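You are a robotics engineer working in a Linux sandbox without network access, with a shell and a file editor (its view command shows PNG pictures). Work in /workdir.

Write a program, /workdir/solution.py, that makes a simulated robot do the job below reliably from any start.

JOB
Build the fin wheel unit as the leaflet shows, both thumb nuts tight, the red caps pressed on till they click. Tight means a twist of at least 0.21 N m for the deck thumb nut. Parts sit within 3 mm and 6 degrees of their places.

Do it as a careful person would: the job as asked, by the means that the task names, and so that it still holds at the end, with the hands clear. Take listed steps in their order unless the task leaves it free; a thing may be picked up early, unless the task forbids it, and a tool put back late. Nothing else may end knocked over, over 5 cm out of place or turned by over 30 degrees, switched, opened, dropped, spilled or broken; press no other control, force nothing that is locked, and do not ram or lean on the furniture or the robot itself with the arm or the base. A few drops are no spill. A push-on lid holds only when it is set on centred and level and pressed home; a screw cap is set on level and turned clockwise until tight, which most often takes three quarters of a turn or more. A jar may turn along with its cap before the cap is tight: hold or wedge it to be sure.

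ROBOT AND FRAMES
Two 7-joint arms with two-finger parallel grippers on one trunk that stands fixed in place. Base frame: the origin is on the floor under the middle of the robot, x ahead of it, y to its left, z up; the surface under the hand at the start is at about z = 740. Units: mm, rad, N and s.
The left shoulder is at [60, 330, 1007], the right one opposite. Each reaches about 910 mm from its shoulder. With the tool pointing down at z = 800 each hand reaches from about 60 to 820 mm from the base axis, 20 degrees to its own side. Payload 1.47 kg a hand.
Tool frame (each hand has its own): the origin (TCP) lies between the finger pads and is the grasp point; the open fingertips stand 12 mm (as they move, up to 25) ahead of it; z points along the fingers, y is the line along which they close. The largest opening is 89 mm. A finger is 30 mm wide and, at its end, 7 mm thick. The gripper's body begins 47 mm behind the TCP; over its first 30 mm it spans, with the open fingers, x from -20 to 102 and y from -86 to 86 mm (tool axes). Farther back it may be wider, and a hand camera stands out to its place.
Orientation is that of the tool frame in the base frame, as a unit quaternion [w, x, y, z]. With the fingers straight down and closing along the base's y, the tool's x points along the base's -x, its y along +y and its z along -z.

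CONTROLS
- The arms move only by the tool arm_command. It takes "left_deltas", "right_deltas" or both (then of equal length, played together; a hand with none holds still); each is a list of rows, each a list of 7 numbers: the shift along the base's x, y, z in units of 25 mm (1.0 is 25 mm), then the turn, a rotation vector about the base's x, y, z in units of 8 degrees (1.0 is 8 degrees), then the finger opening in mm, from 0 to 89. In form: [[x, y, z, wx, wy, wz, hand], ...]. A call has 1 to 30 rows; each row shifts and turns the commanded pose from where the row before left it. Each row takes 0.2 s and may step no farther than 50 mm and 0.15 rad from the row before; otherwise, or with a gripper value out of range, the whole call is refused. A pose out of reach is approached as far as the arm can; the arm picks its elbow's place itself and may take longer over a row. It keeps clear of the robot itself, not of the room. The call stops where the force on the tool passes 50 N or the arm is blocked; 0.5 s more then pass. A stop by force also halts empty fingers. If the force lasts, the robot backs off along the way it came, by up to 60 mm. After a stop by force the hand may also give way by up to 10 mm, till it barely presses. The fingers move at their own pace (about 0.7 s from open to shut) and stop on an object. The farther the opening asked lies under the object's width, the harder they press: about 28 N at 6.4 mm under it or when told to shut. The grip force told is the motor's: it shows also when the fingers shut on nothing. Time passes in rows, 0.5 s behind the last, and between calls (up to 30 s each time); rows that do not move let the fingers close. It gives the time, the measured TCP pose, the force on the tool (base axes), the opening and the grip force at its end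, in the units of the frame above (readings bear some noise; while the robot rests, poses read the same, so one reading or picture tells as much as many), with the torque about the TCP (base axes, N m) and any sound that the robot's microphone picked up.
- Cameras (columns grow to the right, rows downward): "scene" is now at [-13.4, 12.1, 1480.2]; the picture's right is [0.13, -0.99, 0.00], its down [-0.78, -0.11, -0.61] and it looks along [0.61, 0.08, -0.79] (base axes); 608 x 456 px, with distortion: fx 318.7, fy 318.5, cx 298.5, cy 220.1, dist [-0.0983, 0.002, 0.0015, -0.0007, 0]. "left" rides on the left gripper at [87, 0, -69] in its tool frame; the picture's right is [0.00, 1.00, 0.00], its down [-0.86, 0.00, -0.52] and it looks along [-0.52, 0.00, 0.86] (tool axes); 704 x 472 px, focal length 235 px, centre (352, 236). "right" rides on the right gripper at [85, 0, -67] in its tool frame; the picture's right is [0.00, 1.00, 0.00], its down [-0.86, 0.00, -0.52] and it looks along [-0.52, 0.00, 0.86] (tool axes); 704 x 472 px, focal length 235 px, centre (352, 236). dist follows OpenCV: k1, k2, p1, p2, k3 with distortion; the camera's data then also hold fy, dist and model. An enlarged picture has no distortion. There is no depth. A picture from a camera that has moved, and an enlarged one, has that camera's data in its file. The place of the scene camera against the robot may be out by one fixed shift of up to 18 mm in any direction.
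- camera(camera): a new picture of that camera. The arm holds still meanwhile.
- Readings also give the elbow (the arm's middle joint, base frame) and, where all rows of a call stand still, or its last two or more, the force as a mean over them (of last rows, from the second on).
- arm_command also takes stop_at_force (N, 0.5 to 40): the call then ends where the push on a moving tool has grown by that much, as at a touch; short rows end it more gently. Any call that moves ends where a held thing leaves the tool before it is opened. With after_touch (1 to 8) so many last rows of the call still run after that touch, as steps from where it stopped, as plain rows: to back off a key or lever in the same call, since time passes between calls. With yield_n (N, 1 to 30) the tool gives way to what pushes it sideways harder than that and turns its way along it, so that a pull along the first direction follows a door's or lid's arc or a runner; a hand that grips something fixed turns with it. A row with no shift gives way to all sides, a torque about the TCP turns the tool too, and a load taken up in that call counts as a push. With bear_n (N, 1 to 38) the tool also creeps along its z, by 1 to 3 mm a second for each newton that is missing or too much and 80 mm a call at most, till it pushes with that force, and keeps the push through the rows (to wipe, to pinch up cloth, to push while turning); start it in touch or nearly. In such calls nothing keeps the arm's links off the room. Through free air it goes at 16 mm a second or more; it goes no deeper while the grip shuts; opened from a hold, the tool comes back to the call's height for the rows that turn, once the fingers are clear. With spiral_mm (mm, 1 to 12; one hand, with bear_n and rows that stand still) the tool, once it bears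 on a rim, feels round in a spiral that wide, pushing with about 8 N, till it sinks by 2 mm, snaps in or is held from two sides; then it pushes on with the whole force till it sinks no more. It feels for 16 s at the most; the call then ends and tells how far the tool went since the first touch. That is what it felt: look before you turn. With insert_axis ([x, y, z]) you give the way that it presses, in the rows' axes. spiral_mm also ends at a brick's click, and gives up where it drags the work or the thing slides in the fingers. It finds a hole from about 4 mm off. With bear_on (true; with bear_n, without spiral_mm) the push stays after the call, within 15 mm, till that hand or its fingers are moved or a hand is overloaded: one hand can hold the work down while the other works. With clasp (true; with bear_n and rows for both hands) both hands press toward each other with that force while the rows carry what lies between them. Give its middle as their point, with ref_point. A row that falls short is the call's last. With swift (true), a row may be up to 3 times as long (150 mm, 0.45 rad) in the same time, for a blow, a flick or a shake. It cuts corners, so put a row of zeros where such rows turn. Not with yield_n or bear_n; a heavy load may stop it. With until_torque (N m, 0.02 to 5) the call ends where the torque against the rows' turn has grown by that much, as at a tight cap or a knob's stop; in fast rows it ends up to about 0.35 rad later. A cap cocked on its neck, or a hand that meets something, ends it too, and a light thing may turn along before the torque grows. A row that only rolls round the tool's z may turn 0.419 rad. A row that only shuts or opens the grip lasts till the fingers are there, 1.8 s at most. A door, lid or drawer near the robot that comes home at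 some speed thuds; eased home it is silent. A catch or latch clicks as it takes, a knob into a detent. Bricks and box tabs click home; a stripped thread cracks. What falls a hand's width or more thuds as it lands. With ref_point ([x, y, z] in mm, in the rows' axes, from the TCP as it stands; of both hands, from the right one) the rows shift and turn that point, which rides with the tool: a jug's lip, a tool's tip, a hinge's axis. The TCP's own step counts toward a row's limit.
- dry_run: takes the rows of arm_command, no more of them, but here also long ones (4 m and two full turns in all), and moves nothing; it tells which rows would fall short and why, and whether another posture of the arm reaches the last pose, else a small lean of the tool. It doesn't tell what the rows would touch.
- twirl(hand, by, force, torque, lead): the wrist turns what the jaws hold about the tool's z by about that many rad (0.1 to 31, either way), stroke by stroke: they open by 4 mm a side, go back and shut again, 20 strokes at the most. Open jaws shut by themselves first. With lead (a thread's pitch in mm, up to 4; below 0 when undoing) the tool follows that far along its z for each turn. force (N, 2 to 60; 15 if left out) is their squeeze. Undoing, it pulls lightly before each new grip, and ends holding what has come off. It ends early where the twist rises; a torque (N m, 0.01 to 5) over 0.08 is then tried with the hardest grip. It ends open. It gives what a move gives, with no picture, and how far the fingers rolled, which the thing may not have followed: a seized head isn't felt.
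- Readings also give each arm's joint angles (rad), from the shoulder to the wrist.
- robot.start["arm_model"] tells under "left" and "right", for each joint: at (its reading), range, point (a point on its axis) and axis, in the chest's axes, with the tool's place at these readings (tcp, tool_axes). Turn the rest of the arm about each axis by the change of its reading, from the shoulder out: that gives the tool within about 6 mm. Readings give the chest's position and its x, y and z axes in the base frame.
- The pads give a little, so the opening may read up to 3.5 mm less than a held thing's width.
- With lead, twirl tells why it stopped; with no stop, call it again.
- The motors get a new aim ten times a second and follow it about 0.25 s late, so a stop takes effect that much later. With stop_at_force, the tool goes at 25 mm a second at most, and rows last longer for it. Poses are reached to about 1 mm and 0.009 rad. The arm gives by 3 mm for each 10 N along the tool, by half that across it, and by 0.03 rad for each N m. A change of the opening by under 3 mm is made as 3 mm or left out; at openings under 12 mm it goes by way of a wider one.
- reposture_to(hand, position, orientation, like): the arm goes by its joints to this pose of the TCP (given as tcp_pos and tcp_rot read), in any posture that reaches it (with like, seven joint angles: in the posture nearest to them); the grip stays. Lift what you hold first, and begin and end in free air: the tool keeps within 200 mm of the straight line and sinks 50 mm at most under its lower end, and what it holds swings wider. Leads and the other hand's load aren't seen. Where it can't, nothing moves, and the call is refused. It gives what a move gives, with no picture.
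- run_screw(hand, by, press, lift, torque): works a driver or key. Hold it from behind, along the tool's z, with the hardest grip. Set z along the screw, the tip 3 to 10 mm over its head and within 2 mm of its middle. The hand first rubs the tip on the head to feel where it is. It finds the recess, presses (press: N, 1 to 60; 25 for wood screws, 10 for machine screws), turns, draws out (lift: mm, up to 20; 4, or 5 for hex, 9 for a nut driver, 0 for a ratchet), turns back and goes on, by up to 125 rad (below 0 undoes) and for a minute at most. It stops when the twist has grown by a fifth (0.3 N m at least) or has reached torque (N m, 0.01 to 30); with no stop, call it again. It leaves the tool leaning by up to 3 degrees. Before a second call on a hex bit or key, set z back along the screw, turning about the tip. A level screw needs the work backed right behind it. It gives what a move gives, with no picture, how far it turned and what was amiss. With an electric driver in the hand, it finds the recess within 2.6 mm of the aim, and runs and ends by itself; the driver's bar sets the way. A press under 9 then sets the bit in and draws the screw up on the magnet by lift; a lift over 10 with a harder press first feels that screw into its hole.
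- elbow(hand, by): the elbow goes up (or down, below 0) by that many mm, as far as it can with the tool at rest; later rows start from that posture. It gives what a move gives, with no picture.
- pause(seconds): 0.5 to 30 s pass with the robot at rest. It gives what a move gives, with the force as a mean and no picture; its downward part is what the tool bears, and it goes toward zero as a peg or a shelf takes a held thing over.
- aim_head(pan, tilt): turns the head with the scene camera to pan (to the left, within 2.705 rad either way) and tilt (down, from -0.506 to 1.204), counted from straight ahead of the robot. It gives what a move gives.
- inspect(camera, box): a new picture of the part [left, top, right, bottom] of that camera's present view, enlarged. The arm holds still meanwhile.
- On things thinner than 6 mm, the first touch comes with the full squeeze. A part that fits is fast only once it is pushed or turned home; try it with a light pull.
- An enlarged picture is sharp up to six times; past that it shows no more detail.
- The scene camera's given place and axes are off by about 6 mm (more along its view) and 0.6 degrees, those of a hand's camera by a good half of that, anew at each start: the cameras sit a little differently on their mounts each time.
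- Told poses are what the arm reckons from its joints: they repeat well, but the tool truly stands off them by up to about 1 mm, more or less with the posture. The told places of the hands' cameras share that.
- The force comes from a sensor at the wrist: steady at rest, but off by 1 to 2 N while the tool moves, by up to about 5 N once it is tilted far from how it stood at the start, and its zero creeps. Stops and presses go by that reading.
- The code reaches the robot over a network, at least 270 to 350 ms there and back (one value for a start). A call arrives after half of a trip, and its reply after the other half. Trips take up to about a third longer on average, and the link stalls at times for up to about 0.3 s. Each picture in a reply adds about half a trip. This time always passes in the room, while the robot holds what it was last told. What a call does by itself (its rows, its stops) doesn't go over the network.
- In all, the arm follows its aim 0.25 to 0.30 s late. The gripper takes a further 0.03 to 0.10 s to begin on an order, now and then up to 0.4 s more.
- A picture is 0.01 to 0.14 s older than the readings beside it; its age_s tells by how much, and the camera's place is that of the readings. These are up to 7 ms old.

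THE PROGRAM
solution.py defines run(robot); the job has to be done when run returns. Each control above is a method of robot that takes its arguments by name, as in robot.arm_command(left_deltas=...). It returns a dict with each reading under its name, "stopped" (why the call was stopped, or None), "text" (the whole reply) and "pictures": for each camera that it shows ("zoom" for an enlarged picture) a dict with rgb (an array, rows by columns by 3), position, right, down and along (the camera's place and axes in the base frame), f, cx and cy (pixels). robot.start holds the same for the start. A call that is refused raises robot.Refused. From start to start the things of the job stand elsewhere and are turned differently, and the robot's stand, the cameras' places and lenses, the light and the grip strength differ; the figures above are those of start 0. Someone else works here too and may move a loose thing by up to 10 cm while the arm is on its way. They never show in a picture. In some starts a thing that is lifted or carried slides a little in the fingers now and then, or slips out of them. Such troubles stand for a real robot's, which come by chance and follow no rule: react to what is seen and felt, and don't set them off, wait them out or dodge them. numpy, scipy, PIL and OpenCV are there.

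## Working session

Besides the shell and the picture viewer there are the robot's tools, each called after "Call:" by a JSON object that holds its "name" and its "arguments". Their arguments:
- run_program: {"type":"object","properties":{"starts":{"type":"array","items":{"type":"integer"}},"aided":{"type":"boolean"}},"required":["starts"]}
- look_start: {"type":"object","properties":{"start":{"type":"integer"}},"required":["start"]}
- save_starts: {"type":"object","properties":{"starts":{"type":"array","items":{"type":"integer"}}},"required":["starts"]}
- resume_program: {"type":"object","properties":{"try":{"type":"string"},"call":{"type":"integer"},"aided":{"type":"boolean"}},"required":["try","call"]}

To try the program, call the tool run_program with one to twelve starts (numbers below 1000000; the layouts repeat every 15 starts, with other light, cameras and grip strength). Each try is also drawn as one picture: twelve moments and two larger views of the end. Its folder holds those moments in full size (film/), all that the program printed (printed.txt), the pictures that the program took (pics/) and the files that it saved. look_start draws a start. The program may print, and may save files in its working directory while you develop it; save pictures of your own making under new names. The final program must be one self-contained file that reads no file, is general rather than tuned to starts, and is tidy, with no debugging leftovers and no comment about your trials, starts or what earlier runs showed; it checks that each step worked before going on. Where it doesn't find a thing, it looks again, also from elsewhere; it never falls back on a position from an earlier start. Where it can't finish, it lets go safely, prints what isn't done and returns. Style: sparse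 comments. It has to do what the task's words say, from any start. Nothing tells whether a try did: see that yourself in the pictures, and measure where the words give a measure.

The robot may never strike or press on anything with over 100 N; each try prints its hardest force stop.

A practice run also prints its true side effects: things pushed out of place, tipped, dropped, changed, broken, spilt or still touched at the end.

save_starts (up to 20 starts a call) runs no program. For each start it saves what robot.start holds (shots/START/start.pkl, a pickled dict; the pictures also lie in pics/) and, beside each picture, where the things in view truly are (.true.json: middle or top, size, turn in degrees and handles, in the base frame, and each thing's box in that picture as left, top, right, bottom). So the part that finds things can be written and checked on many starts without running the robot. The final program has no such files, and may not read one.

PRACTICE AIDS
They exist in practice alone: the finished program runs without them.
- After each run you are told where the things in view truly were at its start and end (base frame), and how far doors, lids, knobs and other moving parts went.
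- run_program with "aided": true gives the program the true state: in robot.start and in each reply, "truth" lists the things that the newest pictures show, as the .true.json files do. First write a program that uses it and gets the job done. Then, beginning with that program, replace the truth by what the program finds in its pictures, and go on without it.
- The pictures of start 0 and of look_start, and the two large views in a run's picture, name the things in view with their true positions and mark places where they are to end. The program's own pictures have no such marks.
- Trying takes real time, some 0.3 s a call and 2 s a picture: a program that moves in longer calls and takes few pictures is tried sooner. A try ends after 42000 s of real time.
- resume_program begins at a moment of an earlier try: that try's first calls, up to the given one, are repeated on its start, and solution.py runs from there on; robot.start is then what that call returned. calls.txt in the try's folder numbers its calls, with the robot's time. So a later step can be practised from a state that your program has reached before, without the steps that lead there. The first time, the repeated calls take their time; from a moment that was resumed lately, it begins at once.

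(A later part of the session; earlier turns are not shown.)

```bash
cd /workdir && wc -l src/*.py && cat dev/build.py && ls dev && ls -d try* run* 2>/dev/null | tail -5; ls | head -50
```

```text
   63 src/a_head.py
  167 src/b_shapes.py
  550 src/b_vision.py
  190 src/c_arm.py
  162 src/d_plan.py
  602 src/e_job.py
 1734 total
import sys,glob
final='final' in sys.argv
parts=[open(f).read().rstrip('\n') for f in sorted(glob.glob('/workdir/src/*.py'))]
if not final: parts.insert(1,open('/workdir/dev/dbg.py').read())
s='\n\n\n'.join(p.lstrip('\n') for p in parts)+'\n'
if final: s=''.join(l for l in s.splitlines(True) if '#dbg' not in l)
for a in sys.argv[1:]:
    if a.endswith('.py'): s+=open(a).read()
open('/workdir/solution.py','w').write(s); compile(s,'s','exec'); print(len(s.splitlines()),'lines')
H6.npy
basepos.py
build.py
cal.pkl
col.pkl
collect.py
common.py
dbg.py
drops.sh
e10.py
e4.py
e5.py
e6.py
e7.py
e8.py
e9.py
ed.py
exam.py
held.py
lib0.py
nutlib.py
o.png
stats.py
sum.sh
t1.py
t10.py
t11.py
t12.py
t13.py
t14.py
t15.py
t16.py
t17.py
t18.py
t19.py
t2.py
t20.py
t21.py
t22.py
t23.py
t24.py
t25.py
t26.py
t3.py
t4.py
t5.py
t6.py
t7.py
t8.py
t9.py
v0.py
x_cap.py
x_drop.py
x_dry.py
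x_flip.py
x_jam.py
x_nut.py
x_track.py
x_truth.py
runs
dev
pics
runs
shots
solution.py
src
src_017
src_027
src_037
start0
```

```bash
cd /workdir && cat src/e_job.py
```

```text
# ---------------------------------------------------------------- the job

INSIDE_X = 650.0
ATTEMPTS = 8
CAP_FORCE, NUT_PITCH = 41.0, 1.25
STEPS = ([(IDLER, IDLER_PIN, COLLAR_Z)] + [(GEAR, c, COLLAR_Z) for c in SHAFTS] + [(PLATE, (0, 0), POST_Z)]
         + [(NUT, c, NUT_Z) for c in POSTS]
         + [(GREY_WHEEL, c, WHEEL_Z) for c in SHAFTS if c[1] > 0]
         + [(GOLD_WHEEL, c, WHEEL_Z) for c in SHAFTS if c[1] < 0] + [(CAP, c, CAP_Z) for c in SHAFTS])
PIN_TOP = {IDLER: IDLER_PIN_Z, NUT: STUD_Z}
RESTS_HIGH = {NUT: 7.3, CAP: 2.0}     # above its seat, before it is screwed or pressed home


class Job:
    def __init__(self, robot):
        self.robot = robot
        self.arms = [Arm(robot, "left"), Arm(robot, "right")]
        self.head_mount = np.zeros(6)
        self.base = self.table = self.outside = None
        self.built, self.loose = [], []     # in the unit's frame; in the base frame

    # ---- looking

    def zoom(self, camera, centre, half):
        reply = self.robot.inspect(camera=camera, box=[int(round(b)) for b in (*(centre - half), *(centre + half))])
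        dbg_truth(reply)  #dbg
        return reply["pictures"]["zoom"]

    def look(self, arm, middle, radius):
        """An enlarged picture of a ball round a point, from the hand's camera."""
        pos, axes = arm.camera()
        local = (middle - pos) @ axes
        lens = self.robot.start["pictures"][arm.side]
        size = np.array(lens["rgb"].shape[1::-1])
        depth = max(local[2], 30.0)
        half = size / 2 * np.clip(2.2 * radius * lens["f"] * np.linalg.norm(local) / depth ** 2 / size[1], 0.2, 0.98)
        centre = np.clip(lens["f"] * local[:2] / depth + (lens["cx"], lens["cy"]), half, size - half)
        return View(self.zoom(arm.side, centre, half), arm.mount, (arm.pos, arm.axes, arm.width))

    def head_views(self, points, half=(112, 84)):
        self.use(None)
        for arm in self.arms:
            dbg('  parked', arm.side, arm.joints)  #dbg
            if abs(arm.joints[1]) > 0.35:
                arm.untwist()
        self.robot.aim_head(pan=0.0, tilt=0.85)
        wide = View(self.robot.camera(camera="scene")["pictures"]["scene"], self.head_mount)
        centres = np.clip(wide.project(np.array(points, float)), half, wide.size - half)
        return [View(self.zoom("scene", centre, half), self.head_mount) for centre in centres]

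    def find_base(self):
        """Finds the base and adjusts all three cameras on its pins."""
        for half in ((112, 84), (160, 120), (280, 210)):
            views = self.head_views([(650, y, TABLE_Z) for y in (0, 300, -300)], half)
            self.base = Map(views, (400, -500), (950, 500)).base()
            if self.base:
                break
        else:
            raise Trouble("the base is not in sight")
        for arm in self.arms:
            self.use(arm)
            seen = []
            for roll, more in ((0, 0), (75, 0), (0, 25), (-75, 0), (-40, 15), (40, 15), (0, 12)):
                arm.move(*arm.viewpoint(self.base.point(35 * UP), roll, more))
                seen.append(self.look(arm, self.base.point(35 * UP), 95))
                if len(seen) >= 4:
                    mount, base, good = calibrate(seen, self.base, arm.mount, (50, 50, 0.7, 10))
                    dbg('cal', arm.side, mount, base.pos, round(base.yaw, 2), good)  #dbg
                    if good >= 4:
                        break
            if good < 3:
                raise Trouble("the base's pins can't be made out")
            arm.mount, arm.base, self.base = mount, base, base
        self.head_mount = calibrate(views[:1], self.base, self.head_mount, (0, 0, 0, 0))[0]

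    def needed(self):
        return [shape for shape, _, _ in STEPS[len(self.built):]]

    def missing(self, shape, parts):
        return self.needed().count(shape) > sum(part.shape is shape for part in parts)

    def parts_in(self, views):
        """A map of the table from these views, and the loose parts on it."""
        middle = self.base.pos[:2]
        table = Map(views, middle - (330, 720), middle + (400, 720), self.fixtures(self.base))
        if self.outside is None:
            self.outside = table.surroundings(self.base)
        free = ~table.grown(self.outside, 8) & ~table.near(self.base, 4)
        plate = table.plate(~self.outside & ~table.near(self.base, 0)) if PLATE in self.needed() else None
        if plate:
            free &= ~table.near(plate, 10)
        return table, table.small_parts(free, [s for s in SMALL_PARTS if s in self.needed()]) + [plate] * bool(plate)

    def survey(self):
        """Lists the loose parts from the head's camera; those that the unit hides are remembered."""
        views = self.head_views([(650, self.base.pos[1] + y, TABLE_Z) for y in (0, 380, -380)])
        self.table, found = self.parts_in(views)
        unseen = self.table.grown(self.table.seen(8) < 0.5, 14) & ~self.table.near(self.base, 0)
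        hidden = [p for p in self.loose if unseen[self.table.cell(p.pos)] and all(f.gap(p.pos) > 8 for f in found)]
        self.loose = found + [Part(p.shape, p.pos, p.axes, 0.7) for p in hidden]
        dbg('survey', ' '.join('%s:%d,%d' % (p.shape.name[:3], *p.pos[:2]) for p in self.loose), len(hidden))  #dbg

    def traces(self, views, shape, known):
        beyond = self.table.grown(self.outside, 20)
        return [Trace(view, shape, known, lambda points: beyond[self.table.cell(points)]) for view in views]

    def nearest_arm(self, target):
        arm = min(self.arms, key=lambda a: apart(a.shoulder, target) + 100 * a.parked)
        self.use(arm)
        arm.opening = OPEN
        return arm

    def overviews(self):
        """The head's last views of the table, then views from the hands."""
        yield self.table.views
        for x, y in ((0, 0), (130, 0), (40, 300), (40, -300), (-170, 200), (-170, -200)):
            target = self.base.pos + (x, y, 0)
            arm = self.nearest_arm(target)
            self.travel(arm, *arm.viewpoint(target + 70 * UP, 0, 15))
            yield [self.look(arm, target, 300)]

    def suspects(self, shape, known):
        """Spots that have this shape's colour and are no known thing. A wheel may not show on the plate."""
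        cells = np.dstack([self.table.xy, np.full(self.table.xy.shape[:2], TABLE_Z + 10)])
        for k, views in enumerate(self.overviews()):
            support = np.max([trace.support(cells) for trace in self.traces(views, shape, known)], axis=0)
            support[self.outside] = 0
            for _ in range(3):
                spot = cells[np.unravel_index(support.argmax(), support.shape)]
                dbg('  suspect', spot, round(support.max(), 2))  #dbg
                if support.max() < 0.1:
                    break
                yield spot
                support[np.linalg.norm(cells - spot, axis=-1) < 50] = 0
            if k == 0 and shape in WHEELS:
                yield from (self.base.point((0, y, 0)) for y in (60, -60))

    def examine(self, shape, spot, known):
        """Looks at a spot from three sides. Gives the part that lies there, or None."""
        arm, views = self.nearest_arm(spot), []
        on_unit = self.base.gap(at_height(spot, TABLE_Z)) < 10
        for x, y, tilt in ((-20, 170, 5), (90, 0, 0) if spot[0] < 680 else (-170, 0, 40), (-20, -170, 5)):
            arm.opening = 0.0 if y else OPEN
            self.travel(arm, *arm.viewpoint(np.array([min(spot[0] + x, 780), spot[1] + y, TABLE_Z + 50]), 0, tilt))
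            views.append(self.look(arm, at_height(spot, TABLE_Z + 20 + 35 * on_unit), 60 + shape.radius))
        part = None
        if on_unit and shape in WHEELS:
            part = search_edges(views, shape, at_height(spot, TABLE_Z + 76), (70, 75, 16, 35), known)
            dbg('  by edges', part.middle, round(lean_of(part.axes)), round(part.fit, 2), dbg_true(part))  #dbg
        if not (part and part.exact):
            part = locate_stray(self.traces(views, shape, known), spot, known)
        dbg('  examined', part.middle, 'lean', round(lean_of(part.axes)), 'to', round(heading(part.axes[:, 2])), round(part.bottom, 1), round(part.fit, 2), part.exact, dbg_true(part)); dbg_exam(self, views, shape, spot, known, part)  #dbg
        return part if part.fit > 0.28 else None

    def forget(self, part):
        self.loose = [p for p in self.loose if p is not part]

    def fixtures(self, base):
        return [base] + [part.carried_by(base) for part in self.built]

    def room(self):
        return Room(self.fixtures(self.base) + self.loose, self.table, self.outside, self.base)

    def sight_unit(self, arm, view, near):
        """The base as this picture shows it; the near part may hide some of its pins."""
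        if near.shape is PLATE:
            return arm.base
        edges = BASE.edges[BASE.edges[:, 2] > POST_Z * (PLATE not in self.needed())]
        guess = Part(Shape("unit", edges, BASE.solids), arm.base.pos, arm.base.axes)
        others = self.fixtures(arm.base)[1:] + [near]
        found = refine(view, guess, (0.7, 0.7, 0.2, 0, 0, 0.1), others=others, reaches=(1.5, 1, 0.6))
        dbg('  unit', found.pos - guess.pos, round(found.yaw - guess.yaw, 2), round(found.fit, 2), unhidden(view, guess, others).sum())  #dbg
        return Part(BASE, found.pos, found.axes) if found.fit > 0.5 else arm.base

    def sight_part(self, arm, part, within):
        """Places a loose part exactly, and from afar its neighbours too."""
        view = self.look(arm, part.middle, 60 + min(part.shape.radius, 25))
        others = self.fixtures(arm.base)
        found = locate(view, part, within, others)
        dbg('  sight', found.shape.name, found.pos, round(found.yaw, 1), round(found.fit, 2), dbg_true(found))  #dbg
        dbg_keep('sight', view, found)  #dbg
        if found.fit < 0.45:
            dbg_pic(view, [found], others)  #dbg
            self.forget(part)
            raise Trouble(f"the {part.shape.name} is not where it was seen")
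        part.pos, part.axes, part.fit, part.exact = found.pos, found.axes, 1.0, True
        for other in self.loose:
            if not other.exact and other.gap(part.pos) < 70:
                better = locate(view, other, within, others)
                if better.fit > 0.6:
                    other.pos, other.axes = better.pos, better.axes

    def sight_held(self, arm, view):
        guess = arm.held.carried_by(arm)
        found = locate_held(view, guess, spin(heading(arm.axes[:, 1]) + 90))
        dbg('  held', (found.pos - guess.pos) @ spin(heading(arm.axes[:, 1]) + 90), round(lean_of(found.axes), 1), round(found.fit, 2), arm.width, dbg_true(found))  #dbg
        dbg_keep('held', view, guess)  #dbg
        arm.held = found.seen_from(arm)

    def sight_hexagon(self, place):
        """The spin, in the unit, of the drive gear that takes a wheel."""
        arm = self.nearest_arm(self.base.pos)
        self.travel(arm, *arm.viewpoint(arm.base.point(at_height(place.pos, 60)), 0, 10))
        gear = Part(GEAR_TOP, arm.base.point(at_height(place.pos, COLLAR_Z)))
        found = locate(self.look(arm, gear.point(46 * UP), 20), gear, 1.5, freedom=(0.5, 0.5, 0.3, 0, 0, 5))
        dbg('  gear', found.pos - gear.pos, round(found.yaw, 1), round(found.fit, 2), dbg_true(Part(GEAR, found.pos, found.axes)))  #dbg
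        return found.seen_from(arm.base).axes

    def sight_seat(self, arm, place):
        """The part on this place's pin, in the unit's frame, or None."""
        seat = place.carried_by(arm.base)
        view = self.look(arm, seat.point(UP * 10), 70)
        base = self.sight_unit(arm, view, seat)
        highest = PIN_TOP.get(place.shape, SHAFT_Z) - place.pos[2] + 2
        found = locate_on_pin(view, place.carried_by(base), self.fixtures(base)[1:], highest)
        dbg('  placed', found.seen_from(base).pos - place.pos, round(found.fit, 2), dbg_true(found)); dbg_keep('placed', view, found)  #dbg
        return found.seen_from(base) if found.fit > (0.3 if place.shape is CAP else 0.45) else None

    # ---- moving

    def park(self, arm):
        self.travel(arm, np.array([400.0, arm.sign * 610, 960]), tool_axes(arm.sign * 40))
        if arm.twisted():
            arm.untwist()

    def use(self, chosen):
        """Parks the arms but the chosen one."""
        for arm in self.arms:
            if not arm.parked and (arm is not chosen or arm.twisted()):
                self.park(arm)
            arm.parked = arm is not chosen

    def travel(self, arm, pos, axes):
        """Goes to a pose at carrying height, turning only well in front of the leaflet."""
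        if apart(arm.pos, pos) > 40 or not arm.is_at(arm.pos, axes, 1, 40):
            for p, a in ((arm.aim, arm.aim_axes), (pos, axes)):
                if p[0] > INSIDE_X + 10:
                    arm.move([INSIDE_X, p[1], p[2]], a)
        arm.move(pos, axes)

    def approach(self, arm, pos, axes):
        """Travels to a pose that has to be reached."""
        self.travel(arm, pos, axes)
        if not arm.is_at(pos, axes, 3, 1.5):
            if arm.twisted():
                self.park(arm)
            arm.trust_reading(1.0)
            self.travel(arm, pos, axes)
        self.check_arrival(arm, pos, axes)

    def check_arrival(self, arm, pos, axes):
        if not arm.is_at(pos, axes, 3, 1.5):
            arm.reach -= 5
            raise Trouble(f"the {arm.side} arm falls short")

    def rise(self, arm, height=CARRY_Z):
        lowest = (arm.aim + hand_points(arm.width) @ arm.axes.T)[:, 2].min()
        if arm.held:
            lowest = min(lowest, arm.held.carried_by(arm).bottom)
        if lowest < height - 2:
            arm.shift(UP * (height - lowest), step=15)

    def lower(self, arm, pos, axes, step, force):
        """Goes down through what should be free air."""
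        if arm.move(pos, axes, step, stop_at_force=force):
            raise Trouble("the hand met something")
        self.check_arrival(arm, pos, axes)

    def hover(self, grip):
        self.use(grip.arm)
        grip.arm.opening = grip.part.shape.grip + 2 * PLAY
        pos, axes = grip_pose(grip.part, grip.yaw, grip.tilt)
        self.approach(grip.arm, pos + UP * max(CARRY_Z - grip.part.pos[2], grip.part.shape.height + 10), axes)

    def take(self, grip):
        arm, part = grip.arm, grip.part
        self.hover(grip)
        self.forget(part)
        pos, axes = grip_pose(part, grip.yaw, grip.tilt)
        above = UP * (part.shape.height - part.shape.tips + 8)
        self.lower(arm, pos + above, axes, 8, 8)
        self.sight_part(arm, part, 3)
        pos, axes = grip_pose(part, grip.yaw, grip.tilt)
        arm.move(pos + above, axes, step=5)
        self.lower(arm, pos, axes, 3, 6)
        arm.fingers(0)
        dbg('  shut', arm.width, arm.pos - pos, arm.force, np.round(arm.joints[:3], 1))  #dbg
        if not -4.5 < arm.width - part.shape.grip < 2:
            arm.fingers(part.shape.grip + 2 * PLAY)
            raise Trouble("the grip missed")
        arm.held = part.seen_from(arm)
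        arm.held.pos[1] -= arm.held.middle[1]
        arm.source = part if part.pos[2] < TABLE_Z + 5 else None

    def pose_for(self, arm, part):
        """The tool's pose that has the held part in this pose."""
        axes = part.axes @ arm.held.axes.T
        return part.pos - axes @ arm.held.pos, axes

    def bring(self, arm, seat):
        """Carries the held part over its seat and looks at it there."""
        self.rise(arm)
        pos, axes = self.pose_for(arm, seat)
        self.approach(arm, pos + UP * (CARRY_Z - seat.pos[2]), axes)
        view = self.look(arm, at_height(seat.pos, CARRY_Z - 25), 85)
        self.sight_held(arm, view)
        return view

    def short_of(self, arm, seat):
        return arm.held.carried_by(arm).pos[2] - seat.pos[2]

    def insert(self, arm, seat):
        """Lowers the held part over its pin till it rests. Where it catches, it is wiggled under a light push."""
        rest = RESTS_HIGH.get(seat.shape, 0)
        pos, axes = self.pose_for(arm, seat)
        above = pos + UP * (TABLE_Z + PIN_TOP.get(seat.shape, SHAFT_Z) + 4 - seat.pos[2])
        arm.move(above + 4 * UP, axes, step=5)
        self.check_arrival(arm, above + 4 * UP, axes)
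        zero, caught = arm.force, 0
        for _ in range(25):
            before, load = self.short_of(arm, seat), arm.force - zero
            if not caught:
                arm.shift(-UP * (before - rest + 4), step=2, stop_at_force=6)
            else:
                side = 0.15 * at_height(load, 0) - UP * np.clip((13 - load[2]) / 2, -2, 3)
                swing = np.radians(min(caught, 5)) * UP
                stir = [min(0.15 * (caught - 1), 0.8) * spin(45 * k)[0] for k in range(8)]
                arm.send([(side / 8 + d, k * swing) for d, k in zip(stir, (1, 1, -1, -1, -1, -1, 1, 1))],
                         ref_point=list(arm.held.carried_by(arm).pos - arm.pos))
            dbg('  push', caught, round(self.short_of(arm, seat), 1), (arm.pos - pos)[:2], arm.force - zero)  #dbg
            if self.short_of(arm, seat) < rest + 1.2:
                return
            freed = caught and (arm.force - zero)[2] < 2 and before - self.short_of(arm, seat) > 1.5
            caught = 0 if freed else caught + 1
            if caught > 9:
                break
        raise Trouble(f"the {seat.shape.name} does not go in")

    def let_go(self, arm):
        """Takes the push off the held part, opens the hand and lifts it clear."""
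        if np.linalg.norm(arm.aim - arm.pos) > 2:
            arm.move(arm.pos, step=3)
        opening, arm.held = arm.held.shape.grip + 2 * PLAY, None
        arm.fingers(opening)
        self.rise(arm)

    def tighten(self, arm, seat):
        """Screws the held nut down. The less twist the pads can pass on, the more slow strokes follow."""
        home = self.pose_for(arm, seat)[0]
        arm.move(arm.pos - UP, step=3)
        arm.held = None
        for _ in range(7):
            if arm.twirl(by=31, force=15, torque=NUT_TORQUE, lead=NUT_PITCH) or arm.pos[2] < home[2] - 3:
                break
        twists = []
        for strokes in range(1, 8):
            twists += arm.wring()
            if np.median(twists) + STROKE_GAIN * strokes >= NUT_TORQUE:
                break
        self.rise(arm)
        if max(twists) < TIGHT / 2:
            raise Trouble("the nut did not come tight")
        if max(twists) < TIGHT:
            print(f"The pads slip on the nut at {max(twists):.2f} N m, so its tightness is not confirmed.")
        else:
            print(f"The nut holds against {max(twists):.2f} N m.")

    def press(self, arm, seat):
        """Presses a cap with the shut fingertips till it clicks."""
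        yaw = heading(arm.aim_axes[:, 1]) + 90
        tilt = next((t for t in TILTS if arm.spare_reach(seat.pos + 70 * UP, tool_axes(yaw, t)) > 8), TILTS[-1])
        axes, tips = tool_axes(yaw, tilt), (-13 * bool(tilt), 0, tip_ahead(0))
        arm.opening = 0.0
        arm.move(seat.pos + UP * (CAP.height + 12) - axes @ tips, axes, step=10)
        zero = arm.force
        arm.shift(-16 * UP, step=2, stop_at_force=5)
        for _ in range(20):
            load, height = arm.force - zero, arm.point(tips)[2] - seat.pos[2] - CAP.height
            if load[2] > (15 if arm.clicked else CAP_FORCE) or height < -4:
                break
            arm.shift(0.15 * at_height(load, 0) - UP * np.clip((CAP_FORCE + 3 - load[2]) / 4, 1.5, 5), step=1.5)
        dbg('  press', _, height, arm.force - zero, arm.clicked)  #dbg
        arm.move(arm.pos + 12 * UP, step=5)
        arm.fingers(50)
        self.rise(arm)
        if not arm.clicked and abs(height) > 1.0:
            raise Trouble("the cap did not click")

    def set_down(self, arm, spot):
        self.bring(arm, spot)
        pos, axes = self.pose_for(arm, spot)
        self.lower(arm, pos + 12 * UP, axes, 8, 6)
        arm.move(pos - 5 * UP, axes, step=1, stop_at_force=4)
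        dbg('  staged', self.short_of(arm, spot), arm.force)  #dbg
        self.let_go(arm)
        self.loose.append(Part(spot.shape, spot.pos, spot.axes, 1.0))

    def turn_over(self, plan):
        arm, (pos, axes) = plan.arm, plan.take
        self.use(arm)
        arm.opening = plan.opening
        self.approach(arm, at_height(pos, max(CARRY_Z, pos[2]) + 40), axes)
        self.lower(arm, pos + 15 * UP, axes, 8, 6)
        self.lower(arm, pos, axes, 2, 5)
        arm.fingers(0)
        dbg('  shut', arm.width, plan.opening, arm.pos - pos, arm.force)  #dbg
        if arm.width < 6:
            arm.fingers(plan.opening)
            raise Trouble("the grip missed")
        arm.move(at_height(pos, max(CARRY_Z, pos[2]) + 40), step=15)
        pos, axes = plan.put
        self.travel(arm, at_height(pos, CARRY_Z + 40), axes)
        if not arm.move(pos + 10 * UP, axes, 8, stop_at_force=6):
            arm.move(pos - 8 * UP, axes, 1, stop_at_force=3)
        dbg('  turned over', arm.pos - pos, arm.force, arm.width)  #dbg
        arm.move(arm.pos + UP, step=3)
        arm.fingers(plan.opening)
        self.rise(arm)

    # ---- deciding

    def choose(self, place):
        """The best grip on a part for this place, and the spot where it has to stop over, if any."""
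        parts = [p for p in self.loose if p.shape is place.shape]
        if not parts:
            raise Trouble(f"no {place.shape.name} is in sight")
        seat, room = place.carried_by(self.base), self.room()
        tilts = (0,) if place.shape is NUT else TILTS
        grips = [plan_grip(room, self.arms, p, seat, tilts, place.exact and (p.exact or p.shape is PLATE))
                 for p in parts]
        if any(grips):
            return max(filter(None, grips), key=lambda g: g.score + 10 * g.part.fit + 2 * g.part.exact), None
        for part in parts:
            for spot in room.free_spots(part)[:25]:
                grip = plan_grip(room, self.arms, part, spot, TILTS, False)
                if grip and plan_grip(room, self.arms, spot, seat, tilts, False):
                    return grip, spot
            self.forget(part)
        raise Trouble(f"no hand gets at the {place.shape.name}")

    def fetch(self, place):
        """Takes a part for this place, by way of a stopover if need be. Gives the grip."""
        for _ in range(6):
            grip, spot = self.choose(place)
            if not grip.part.exact:
                self.hover(grip)
                self.sight_part(grip.arm, grip.part, 11)
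                continue
            dbg('STEP', len(self.built), place.shape.name, grip.arm.side, grip.tilt, round(grip.yaw), round(grip.turned), round(grip.score, 1), spot and spot.pos)  #dbg
            self.take(grip)
            if not spot:
                return grip
            self.set_down(grip.arm, Part(spot.shape, spot.pos, spin(grip.part.yaw + grip.turned)))
        raise Trouble(f"no grip suits the {place.shape.name}")

    def put_on(self, place):
        """Fetches a part and sets it on its pin. Gives the arm, which still holds it, and the seat."""
        if place.shape in WHEELS:
            place.axes, place.exact = self.sight_hexagon(place), True
        grip = self.fetch(place)
        arm, yaw = grip.arm, grip.part.yaw + grip.turned
        seat = place.carried_by(arm.base)
        seat.axes = spin(yaw + wrap(seat.yaw - yaw, place.shape.period) if place.exact else yaw)
        view = self.bring(arm, seat)
        seat.pos = self.sight_unit(arm, view, arm.held.carried_by(arm)).point(place.pos)
        arm.clicked = False
        self.insert(arm, seat)
        return arm, seat

    def take_on_pin(self, place, found):
        """Grips a nut or a cap that rests on its pin. Gives the arm and the seat."""
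        part = found.carried_by(self.base)
        grip = plan_grip(self.room(), self.arms, part, part, (0,) if place.shape is NUT else TILTS, False)
        if not grip:
            raise Trouble(f"no hand gets at the {place.shape.name}")
        self.take(grip)
        return grip.arm, Part(place.shape, at_height(part.pos, TABLE_Z + place.pos[2]))

    def look_at_pin(self, place):
        """Goes to see whether a part has stayed on this place's pin."""
        seat = place.carried_by(self.base)
        top = Part(place.shape, at_height(seat.pos, TABLE_Z + PIN_TOP.get(place.shape, SHAFT_Z)), seat.axes)
        grip = plan_grip(self.room(), self.arms, top, top, TILTS, False)
        if not grip:
            raise Trouble(f"no hand gets at the {place.shape.name}'s place")
        self.hover(grip)
        return self.sight_seat(grip.arm, place)

    def retrieve(self, shape, trusted):
        """Finds a part that has fallen, moved or is hidden, and sees that it stands upright."""
        known = self.fixtures(self.base) + trusted
        part = next(filter(None, (self.examine(shape, spot, known) for spot in self.suspects(shape, known))), None)
        if not part:
            return
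        self.loose = [p for p in self.loose if p in trusted or apart(p.pos, part.middle) > 40]
        for _ in range(6):
            flat = lean_of(part.axes) < (1.5 if shape is PLATE else 8) and part.bottom < TABLE_Z + 4
            if flat:
                self.loose.append(Part(shape, at_height(part.middle, TABLE_Z), spin(part.yaw), 1.0))
                return
            if shape is PLATE or (part.exact and lean_of(part.axes) < 5):
                self.loose.append(Part(shape, part.pos, part.axes, 2.0))
                return
            room = self.room()
            plan = plan_turnover(room, self.arms, part, room.free_spots(part, 110)[:60])
            if not plan:
                break
            dbg('TURNOVER', plan.arm.side, *[(round(heading(a[:, 1]) + 90), round(180 - lean_of(a))) for _, a in (plan.take, plan.put)], plan.result.middle, round(lean_of(plan.result.axes)))  #dbg
            self.turn_over(plan)
            part = self.examine(shape, plan.result.middle, known)
            if not part:
                break
        raise Trouble(f"the {shape.name} is not yet upright")

    def recover(self, place):
        """Empties the hands and takes stock. Gives the part if it is found resting in its place."""
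        for arm in self.arms:
            if arm.held:
                self.put_back(arm)
            self.rise(arm, CARRY_Z + 30)
        before = list(self.loose)
        self.survey()
        trusted = [p for p in self.loose if any(p.shape is b.shape and apart(p.pos, b.pos) < 12 for b in before)]
        if not self.missing(place.shape, trusted) and all(p in trusted for p in self.loose if p.shape is place.shape):
            return None
        found = self.look_at_pin(place)
        if not found:
            self.retrieve(place.shape, trusted)
        elif found.pos[2] - place.pos[2] < RESTS_HIGH.get(place.shape, 0) + 3:
            return found
        else:
            self.loose.append(found.carried_by(self.base))
            self.loose[-1].fit = 2.0
        return None

    def put_back(self, arm):
        """Stands the held part where it came from, or else on a free spot."""
        part, room = arm.held.carried_by(arm), self.room()
        spots = room.free_spots(part)
        if arm.source and room.space(arm.source, arm.source.pos[None]) > 2:
            spots.insert(0, arm.source)
        for spot in spots:
            pose = self.pose_for(arm, spot)
            if room.reaches(arm, *pose, 5) and room.hand_gap(*pose, part.shape.grip + 2 * PLAY) > 0:
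                self.use(arm)
                self.set_down(arm, spot)
                return
        raise Trouble(f"there is no room for the {part.shape.name}")

    def fit(self, place, resting):
        """Fits a part, or finishes one that rests in its place, and checks it."""
        if resting and place.shape not in RESTS_HIGH:
            return
        arm, seat = self.take_on_pin(place, resting) if resting else self.put_on(place)
        if place.shape is NUT:
            self.tighten(arm, seat)
        else:
            self.let_go(arm)
        if place.shape is CAP:
            self.press(arm, seat)
        found = self.sight_seat(arm, place)
        if not found or found.pos[2] - place.pos[2] > 3:
            raise Trouble(f"the {place.shape.name} is not seen in its place")

    def step(self, place):
        for attempt in range(ATTEMPTS):
            try:
                self.fit(place, self.recover(place) if attempt else None)
                self.built.append(place)
                return
            except (Trouble, self.robot.Refused) as trouble:
                print("Looking again:", trouble)
                dbg('RETRY', trouble)  #dbg
        raise Trouble(f"the {place.shape.name} could not be fitted")

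    def build(self):
        for arm in self.arms:
            arm.move([470, arm.sign * 380, 1000], tool_axes(arm.sign * 100))
        self.find_base()
        self.survey()
        for shape, centre, height in STEPS:
            self.step(Part(shape, at_height(centre, height), spin(90), exact=shape is PLATE))

    def withdraw(self):
        """Puts down what is still held and takes the hands away."""
        for arm in self.arms:
            self.rise(arm)
            if arm.held:
                self.put_back(arm)
        self.use(None)


def run(robot):
    job = Job(robot)
    for task in (job.build, job.withdraw):
        try:
            task()
        except (Trouble, robot.Refused) as trouble:
            print("Stopped:", trouble)
            dbg('GAVE UP', trouble)  #dbg
    left = [shape.name for shape in job.needed()]
    print("Not fitted: " + ", ".join(left) if left else "The fin wheel unit is built.")
```

```bash
cd /workdir && cat src/a_head.py src/c_arm.py src/d_plan.py
```

```text
"""Builds the fin wheel unit: idler, drive gears, deck plate, thumb nuts, wheels and caps.

Lengths are in mm. A pose is a position and a 3 x 3 matrix whose columns are its axes.
A part's origin is the middle of its underside.
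"""
from dataclasses import dataclass, field
from functools import cached_property
from itertools import product

import cv2
import numpy as np
from scipy.spatial.transform import Rotation

UP = np.array([0.0, 0.0, 1.0])
TABLE_Z = 740.0


class Trouble(Exception):
    """A step went wrong, or things are not as they were seen."""


# ---------------------------------------------------------------- geometry

def turn(vector):
    return Rotation.from_rotvec(vector).as_matrix()


def turn_of(matrix):
    return Rotation.from_matrix(matrix).as_rotvec()


def spin(degrees):
    return turn(UP * np.radians(degrees))


def wrap(angle, period=360.0):
    return (angle + period / 2) % period - period / 2


def heading(vector):
    return np.degrees(np.arctan2(vector[1], vector[0]))


def unit(v):
    return v / np.maximum(np.linalg.norm(v, axis=-1, keepdims=True), 1e-9)


def apart(a, b):
    return float(np.hypot(a[0] - b[0], a[1] - b[1]))


def at_height(point, z):
    return np.array([point[0], point[1], z], float)


def lean_of(axes):
    return np.degrees(np.arccos(np.clip(axes[2, 2], -1, 1)))


def tool_axes(yaw, tilt=0.0):
    """Fingers down, the camera toward the heading yaw, the fingertips swung that way by tilt."""
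    return spin(yaw) @ turn([0, -np.radians(tilt), 0]) @ np.diag([1.0, -1.0, -1.0])


# ---------------------------------------------------------------- arms

OPEN = 89.0
TIGHT, NUT_TORQUE, STROKE_GAIN = 0.21, 0.31, 0.025     # N m: asked for, aimed at, added by a slow stroke
ARM_LENGTH, WRIST_BACK, WRIST_SIDE = 648.0, 247.0, 76.0
FINGER_SECTIONS = (0, 7.5, 0, 14), (0, 12, 14, 28), (0, 16, 28, 42), (2, 30, 42, 58), (0, 44, 58, 85)
PALM, LENS_BRACKET, FLANGE = np.array([((-22, -46, -80), (22, 46, -47)), ((22, -28, -110), (120, 28, -54)),
                                       ((-58, -50, -130), (58, 50, -77))])


def tip_ahead(opening):
    return float(np.interp(opening, [0, 10, 28, 40, 49, 55, 70, 89],
                           [24.5, 25.2, 25.2, 24.2, 23.0, 22.0, 18.8, 12.3]))


def finger_boxes(opening):
    """Boxes (low and high corner, tool frame) that hold the fingers and their links."""
    tip, half = tip_ahead(opening), opening / 2
    boxes = []
    for inner, outer, front, back in FINGER_SECTIONS:
        for side in (1, -1):
            ys = sorted((side * (half + inner), side * (half + outer)))
            boxes.append((np.array([-15, ys[0], tip - back]), np.array([15, ys[1], tip - front])))
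    return boxes


class Arm:
    def __init__(self, robot, side):
        self.robot, self.side = robot, side
        self.sign = 1 if side == "left" else -1
        start = robot.start
        self.shoulder = np.array(start["chest position"]) + start["arm_model"][side]["point"][0]
        self.opening = OPEN
        self.mount = np.zeros(6)
        self.base = None                 # as this arm reckons it
        self.held = self.source = None   # the held part in the tool frame, and as it stood on the table
        self.reach = ARM_LENGTH
        self.parked = self.clicked = False
        self.read(start)
        self.aim, self.aim_axes = self.pos, self.axes
        self.lens = (start["pictures"][side]["position"] - self.pos) @ self.axes
        self.lens_axes = self.axes.T @ np.column_stack([start["pictures"][side][k] for k in ("right", "down", "along")])

    def read(self, reply):
        w, x, y, z = reply[self.side + "_tcp_rot"]
        self.axes = Rotation.from_quat([x, y, z, w]).as_matrix()
        self.pos = np.array(reply[self.side + "_tcp_pos"], float)
        self.force = np.array(reply[self.side + "_ft_force"], float)
        self.torque = np.array(reply[self.side + "_ft_torque"], float)
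        self.width = reply[self.side + "_gripper_width"]
        self.joints = reply[self.side + "_joint angles"]
        self.clicked |= any(sound in reply["text"] for sound in ("snap", "click"))
        return reply

    def point(self, local):
        return self.pos + self.axes @ local

    def camera(self):
        return self.point(self.lens + self.lens_axes @ self.mount[:3]), self.axes @ self.lens_axes

    def viewpoint(self, target, roll=0.0, more_tilt=0.0):
        """A pose in reach and clear of the table from which the camera sees the target."""
        for tilt in range(5, 60, 3):
            axes = tool_axes(self.bearing(target), tilt + more_tilt) @ spin(roll)
            pos = target - axes @ (self.lens + 200 * turn([0, np.radians(-20), 0]) @ UP)
            pos[2] = max(pos[2], TABLE_Z + 130)
            if self.spare_reach(pos, axes) > 15:
                break
        return pos, axes

    def bearing(self, pos):
        return heading(pos - self.shoulder)

    def spare_reach(self, pos, axes):
        """How far the arm could still stretch at this pose."""
        back = pos - WRIST_BACK * axes[:, 2] - self.shoulder
        along = back @ axes[:, 2]
        across = np.linalg.norm(back - along * axes[:, 2])
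        return self.reach - np.hypot(along, across - WRIST_SIDE)

    def send(self, steps, **options):
        """Plays (shift, rotation vector) steps and keeps track of the commanded pose. Tells if a touch ended them."""
        for first in range(0, len(steps), 30):
            chunk = steps[first:first + 30]
            rows = [[*map(float, np.divide(shift, 25)), *map(float, np.degrees(rot) / 8), float(self.opening)]
                    for shift, rot in chunk]
            reply = self.read(self.robot.arm_command(**{self.side + "_deltas": rows}, **options))
            if 'heard' in reply['text'] and 'snap' not in reply['text']: dbg('  HEARD', dbg_text(reply), self.pos)  #dbg
            if 'out of reach' in reply['text']: dbg('  SHORT', dbg_text(reply), self.pos)  #dbg
            if reply['stopped'] and 'as much as was asked' not in reply['stopped']: dbg('  STOP', reply['stopped'], self.pos)  #dbg
            stopped, way = reply["stopped"], np.sum([shift for shift, _ in chunk], axis=0)
            if self.held and ("left the tool" in str(stopped) or self.width < self.held.shape.grip - 8):
                name, self.held = self.held.shape.name, None
                self.trust_reading(1.0)
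                raise Trouble(f"the {name} slipped out")
            if stopped and "stop_at_force" not in options:
                self.trust_reading(1.0)
                raise Trouble(f"the {self.side} arm was stopped: {stopped}")
            if stopped:
                self.aim = self.aim + unit(way) * (unit(way) @ (self.pos - self.aim))
                self.trust_reading(0.0)
                return True
            self.aim = self.aim + way
            for _, rot in chunk:
                self.aim_axes = turn(rot) @ self.aim_axes
            self.trust_reading(0.0 if options else 0.25)
        return False

    def trust_reading(self, share):
        """Draws the reckoned commanded pose toward the measured one; all the way where they disagree."""
        if np.linalg.norm(self.force) > 6 and share < 1:
            return
        if not self.is_at(self.aim, self.aim_axes, 5, 1.5):
            if share < 1: dbg('  OFF', self.pos - self.aim, np.degrees(turn_of(self.axes @ self.aim_axes.T)))  #dbg
            share = 1.0
        self.aim = self.aim + share * (self.pos - self.aim)
        self.aim_axes = turn(share * turn_of(self.axes @ self.aim_axes.T)) @ self.aim_axes

    def fingers(self, opening):
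        self.opening = min(max(opening, 0.0), OPEN)
        self.send([(np.zeros(3), np.zeros(3))])

    def shift(self, by, step=25.0, **options):
        n = max(1, int(np.ceil(np.linalg.norm(by) / step)))
        return self.send([(np.divide(by, n), np.zeros(3))] * n, **options)

    def path(self, pos, axes, step):
        """Steps to a pose. The wrist unwinds past the arm's bearing and the way bends in where reach is short."""
        yaw0, yaw1 = heading(self.aim_axes[:, 1]) + 90, heading(axes[:, 1]) + 90
        wound = self.bearing(self.aim) + self.sign * np.clip(np.degrees(self.joints[6]), -90, 90)
        yaw0 = wound + wrap(yaw0 - wound)
        yaw1 = self.bearing(pos) + wrap(yaw1 - self.bearing(pos))
        rest = spin(-yaw0) @ self.aim_axes
        swing = turn_of(spin(-yaw1) @ axes @ rest.T)
        angle = np.radians(abs(yaw1 - yaw0)) + np.linalg.norm(swing)
        n = max(1, int(np.ceil(max(np.linalg.norm(pos - self.aim) / step, angle / 0.14))))
        poses = [(self.aim, self.aim_axes)]
        for k in np.arange(1, n + 1) / n:
            p = self.aim + k * (pos - self.aim)
            a = spin(yaw0 + k * (yaw1 - yaw0)) @ turn(k * swing) @ rest
            short = min(self.spare_reach(p, a), 0.0) if k < 1 else 0.0
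            poses.append((p + 1.2 * short * unit(at_height(p - self.shoulder, 0)), a))
        steps = []
        for (p0, a0), (p1, a1) in zip(poses, poses[1:]):
            parts = int(np.linalg.norm(p1 - p0) // 48) + 1
            steps += [((p1 - p0) / parts, turn_of(a1 @ a0.T) / parts)] * parts
        return steps

    def move(self, pos, axes=None, step=35.0, **options):
        return self.send(self.path(np.asarray(pos, float), self.aim_axes if axes is None else axes, step), **options)

    def is_at(self, pos, axes, mm, degrees):
        off = np.degrees(np.linalg.norm(turn_of(axes @ self.axes.T)))
        return np.linalg.norm(pos - self.pos) < mm and off < degrees

    def twirl(self, **options):
        stopped = self.read(self.robot.twirl(hand=self.side, **options))["stopped"]
        dbg('  twirl', self.pos, stopped, dbg_nuts(self))  #dbg
        self.opening = self.width
        self.trust_reading(1.0)
        return stopped or ""

    def wring(self):
        """One slow clockwise stroke with the hardest grip on an upright thing. Gives the twists read on the way."""
        self.move(self.aim, tool_axes(self.bearing(self.aim) + 45))
        opening, zero, twists = self.opening, self.torque[2], []
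        self.fingers(0)
        while len(twists) < 9 and min(twists[-2:], default=0) < NUT_TORQUE:
            self.send([(np.zeros(3), -np.radians(1) * UP)] * 10)
            twists.append(self.torque[2] - zero)
        self.fingers(opening)
        dbg('  twist', np.array(twists), zero, self.force, dbg_nuts(self))  #dbg
        return twists

    def twisted(self):
        """The shoulder is on its way round to the end of its first joint."""
        return abs(self.joints[0]) > (2.0 if self.joints[1] > 0 else 1.1)

    def untwist(self):
        """Takes the posture with the upper arm upright, which is also out of the head's view."""
        x, y, z, w = Rotation.from_matrix(self.aim_axes).as_quat()
        like = [-self.sign * np.radians(self.bearing(self.aim)), 0, 0, 2.1, 0, 1.1, 0]
        try:
            self.read(self.robot.reposture_to(hand=self.side, position=list(map(float, self.aim)),
                                              orientation=list(map(float, (w, x, y, z))), like=list(map(float, like))))
            self.trust_reading(1.0)
        except self.robot.Refused as refusal:
            print("The arm keeps its posture:", refusal)
        dbg('UNTWIST', self.side, self.joints)  #dbg
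# ---------------------------------------------------------------- planning grips

PLAY = 5.0
TILTS = (0, 6, 12, 18, 24, 30, 36, 42, 48)
TURNOVER_TILTS = (-30, -15, 0, 15, 30, 45, 60)
CARRY_Z = TABLE_Z + 92
LEAFLET_LEAN = 0.27


def hand_points(opening):
    """Points on the hand's outside, in the tool frame."""
    points = []
    for k, (low, high) in enumerate(finger_boxes(opening) + [PALM, LENS_BRACKET, FLANGE]):
        step = 5 if k < 6 else 10
        grid = np.array(list(product(*(np.linspace(a, b, int((b - a) // step) + 2) for a, b in zip(low, high)))))
        points.append(grid[(np.isclose(grid, low) | np.isclose(grid, high)).sum(1) >= 1 + (k < 10)])
        points.append(grid[np.isclose(grid[:, 2], high[2])])
    return np.unique(np.vstack(points), axis=0)


def grip_pose(part, yaw, tilt):
    """The tool's pose on a standing part. A tilted hand takes it with the lower corner of its pads."""
    axes, corner = part.axes @ tool_axes(yaw - part.yaw, tilt), 8 * min(1, tilt / 25)
    height = part.shape.tips + (15 - corner) * np.sin(np.radians(tilt))
    return part.point(UP * height) - axes @ (-corner, 0, tip_ahead(part.shape.grip)), axes


class Room:
    """What the hand has to keep clear of: things, and the walls that stand behind the free mat."""

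    def __init__(self, things, table, outside, base):
        self.things, self.table, self.base = things, table, base
        self.edge_gap = cv2.distanceTransform((~outside).astype(np.uint8), cv2.DIST_L2, 5) * table.CELL
        walls = outside & (table.xy[..., 0] > base.pos[0] + 90)
        self.wall_gap = cv2.distanceTransform((~walls).astype(np.uint8), cv2.DIST_L2, 5) * table.CELL

    def clearance(self, points, without=None):
        """The least gap for each row of a batch of point sets that differ in x and y only."""
        at_leaflet = abs(points[..., 1] - self.base.pos[1]) < 280
        leaning = (at_leaflet * LEAFLET_LEAN * (points[..., 2] - TABLE_Z))[..., None] * (1, 0, 0)
        gaps = self.wall_gap[self.table.cell(points - leaning)].min(1) - 5
        for thing in self.things:
            low = points[:, points[0, :, 2] < thing.pos[2] + thing.shape.height + 12]
            if thing is not without and low.size and thing.gap(low[:, ::7]).min() < 40:
                gaps = np.minimum(gaps, thing.gap(low).min(1))
        return gaps

    def hand_gap(self, pos, axes, opening):
        return self.clearance((pos + hand_points(opening) @ axes.T)[None])[0]

    def space(self, part, spots):
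        """The gap that the part would have, standing at each of these spots."""
        points = spots[:, None] + part.shape.footprint @ spin(part.yaw).T
        return np.min([thing.gap(points).min(1) for thing in self.things if thing is not part], axis=0)

    def free_spots(self, part, wanted=50):
        """The part standing at places on the table that have room for it, the best first."""
        spots = np.array(list(product(range(460, 641, 20), range(-460, 461, 20), [TABLE_Z])))
        edge = self.edge_gap[self.table.cell(spots[:, None] + part.shape.footprint @ spin(part.yaw).T)].min(1)
        gaps = self.space(part, spots)
        order = np.argsort(0.1 * abs(spots[:, 1]) - np.minimum(gaps, wanted) - np.minimum(edge, wanted))
        return [Part(part.shape, spots[k], spin(part.yaw)) for k in order if gaps[k] > 8 and edge[k] > 40]

    @staticmethod
    def reaches(arm, pos, axes, margin):
        """The arm gets to this pose and to carrying height above it."""
        spare = [arm.spare_reach(p, axes) for p in (pos, at_height(pos, max(pos[2], CARRY_Z + 40)))]
        return margin < min(spare) < 400 and abs(wrap(heading(axes[:, 1]) + 90 - arm.bearing(pos))) < 130

    def ease(self, arm, part, yaws, tilt):
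        """How good it is to hold the part where it stands, for each yaw; -inf where it can't be done."""
        poses = [grip_pose(part, yaw, tilt) for yaw in yaws]
        lift = UP * max(CARRY_Z - part.pos[2], 0)
        spare = np.array([min(arm.spare_reach(p, a), arm.spare_reach(p + lift, a)) for p, a in poses])
        roll = abs(wrap(np.asarray(yaws) - arm.bearing(part.pos)))
        fine = (spare > 6) & (roll < 130)
        scores = np.full(len(yaws), -np.inf)
        if fine.any():
            hand = hand_points(part.shape.grip + 2 * PLAY)
            gap = self.clearance(np.array([p + hand @ a.T for (p, a), ok in zip(poses, fine) if ok]), part)
            scores[fine] = np.where(gap > 1.0, -12 / (np.clip(gap, 0, 12) + 1), -np.inf)
        return scores - 0.008 * roll - 12 / np.clip(spare, 1, 40)


@dataclass
class Grip:
    arm: Arm
    part: Part
    tilt: float
    yaw: float
    turned: float     # by how much the part is turned on its way
    score: float


def plan_grip(room, arms, part, seat, tilts, match_spin):
    """The best way to take the part and to set it on the seat, or None."""
    period = part.shape.period if match_spin else 0
    yaws = part.yaw + np.array([0, 180]) if part.shape is PLATE else np.arange(-180, 180, 4.0)
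    turns = seat.yaw - part.yaw + np.arange(0, 360, period) if period else np.arange(0, 360, 4.0)
    best = None
    for arm, tilt in product(arms, tilts):
        if best and best.score > -2.5 - 0.07 * tilt:
            continue
        taking = room.ease(arm, part, yaws, tilt)
        if not np.isfinite(taking).any():
            continue
        ends, index = np.unique(np.round(wrap(yaws[:, None] + turns), 3), return_inverse=True)
        setting = room.ease(arm, seat, ends, tilt)[index.reshape(len(yaws), -1)]
        scores = taking[:, None] + setting - 0.07 * tilt - 0.6 * arm.parked
        i, j = np.unravel_index(scores.argmax(), scores.shape)
        if np.isfinite(scores[i, j]) and (best is None or scores[i, j] > best.score):
            best = Grip(arm, part, tilt, yaws[i], wrap(turns[j]), scores[i, j])
    return best


@dataclass
class Turnover:
    arm: Arm
    take: tuple       # the tool's pose on the fallen part
    put: tuple        # and where it sets it down
    opening: float
    result: Part


def plan_turnover(room, arms, part, spots):
    """The best way to take a fallen part by its widest ring and set it down more upright, or just elsewhere."""
    shape = part.shape
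    bottom, top = max(shape.solids, key=lambda solid: solid[2])[3:]
    waist, corners, lean = part.point(UP * (bottom + top) / 2), np.vstack(part.outlines()), lean_of(part.axes)
    options = []
    holds = [(tilt, 0) for tilt in TURNOVER_TILTS] + [(0, 9), (0, -9)]
    for yaw, (tilt, aside), play in product(heading(part.axes[:, 2]) + np.arange(0, 360, 15), holds, (6, 3.5)):
        axes, slope = tool_axes(yaw, tilt), np.radians(abs(tilt))
        width = 2 * abs((corners - waist) @ axes[:, 1]).max()
        bite = min((waist[2] - part.bottom - 1.5) / (np.cos(slope) + np.sin(slope)), 8)
        pos = waist - axes @ (np.sign(tilt) * (bite - 15) + aside, 0, tip_ahead(width) - bite)
        opening, skew = min(width + 2 * play, OPEN), np.arcsin(min(abs(part.axes[:, 2] @ axes[:, 1]), 1))
        able = [arm for arm in arms if room.reaches(arm, pos, axes, 6)]
        gap = room.hand_gap(pos, axes, opening) if able and bite > 3 else 0
        for arm, later in product(able if gap > 1 else (), TURNOVER_TILTS if skew < 0.2 else [tilt]):
            held = part.seen_from(Part(None, pos, axes))
            result = held.carried_by(Part(None, np.zeros(3), tool_axes(0, later)))
            tips = np.array([[15, 0, tip_ahead(width)], [-15, 0, tip_ahead(width)]]) @ tool_axes(0, later).T
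            drop, after = max(result.bottom - tips[:, 2].min(), 0), lean_of(result.axes)
            if after < (10 if shape is NUT else 44):
                cost = 0.03 * after + 0.6 * drop
            elif lean > 135 and after < 105:
                cost = 12 + 0.05 * after + 0.6 * drop
            elif later == tilt:
                cost = 30
            else:
                continue
            cost += 8 * np.sin(2 * skew) + 12 / (min(gap, 12) + 1) + 8 / bite + 0.02 * (abs(tilt) + abs(later))
            cost += 0.008 * abs(wrap(yaw - arm.bearing(pos))) + 0.6 * arm.parked + 0.2 * abs(aside) + 20 / play
            options.append((cost, arm, (pos, axes), opening, held, later, min(result.bottom, tips[:, 2].min())))
    for _, arm, take, opening, held, later, lowest in sorted(options, key=lambda option: option[0]):
        for spot, roll in product(spots, (0, 30, -30, 60, -60)):
            axes = tool_axes(arm.bearing(spot.pos) + roll, later)
            pos = at_height(spot.pos - axes @ held.middle, TABLE_Z - lowest)
            if room.reaches(arm, pos, axes, 15) and room.hand_gap(pos, axes, opening) > 10:
                return Turnover(arm, take, (pos, axes), opening, held.carried_by(Part(None, pos, axes)))
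    return None
```

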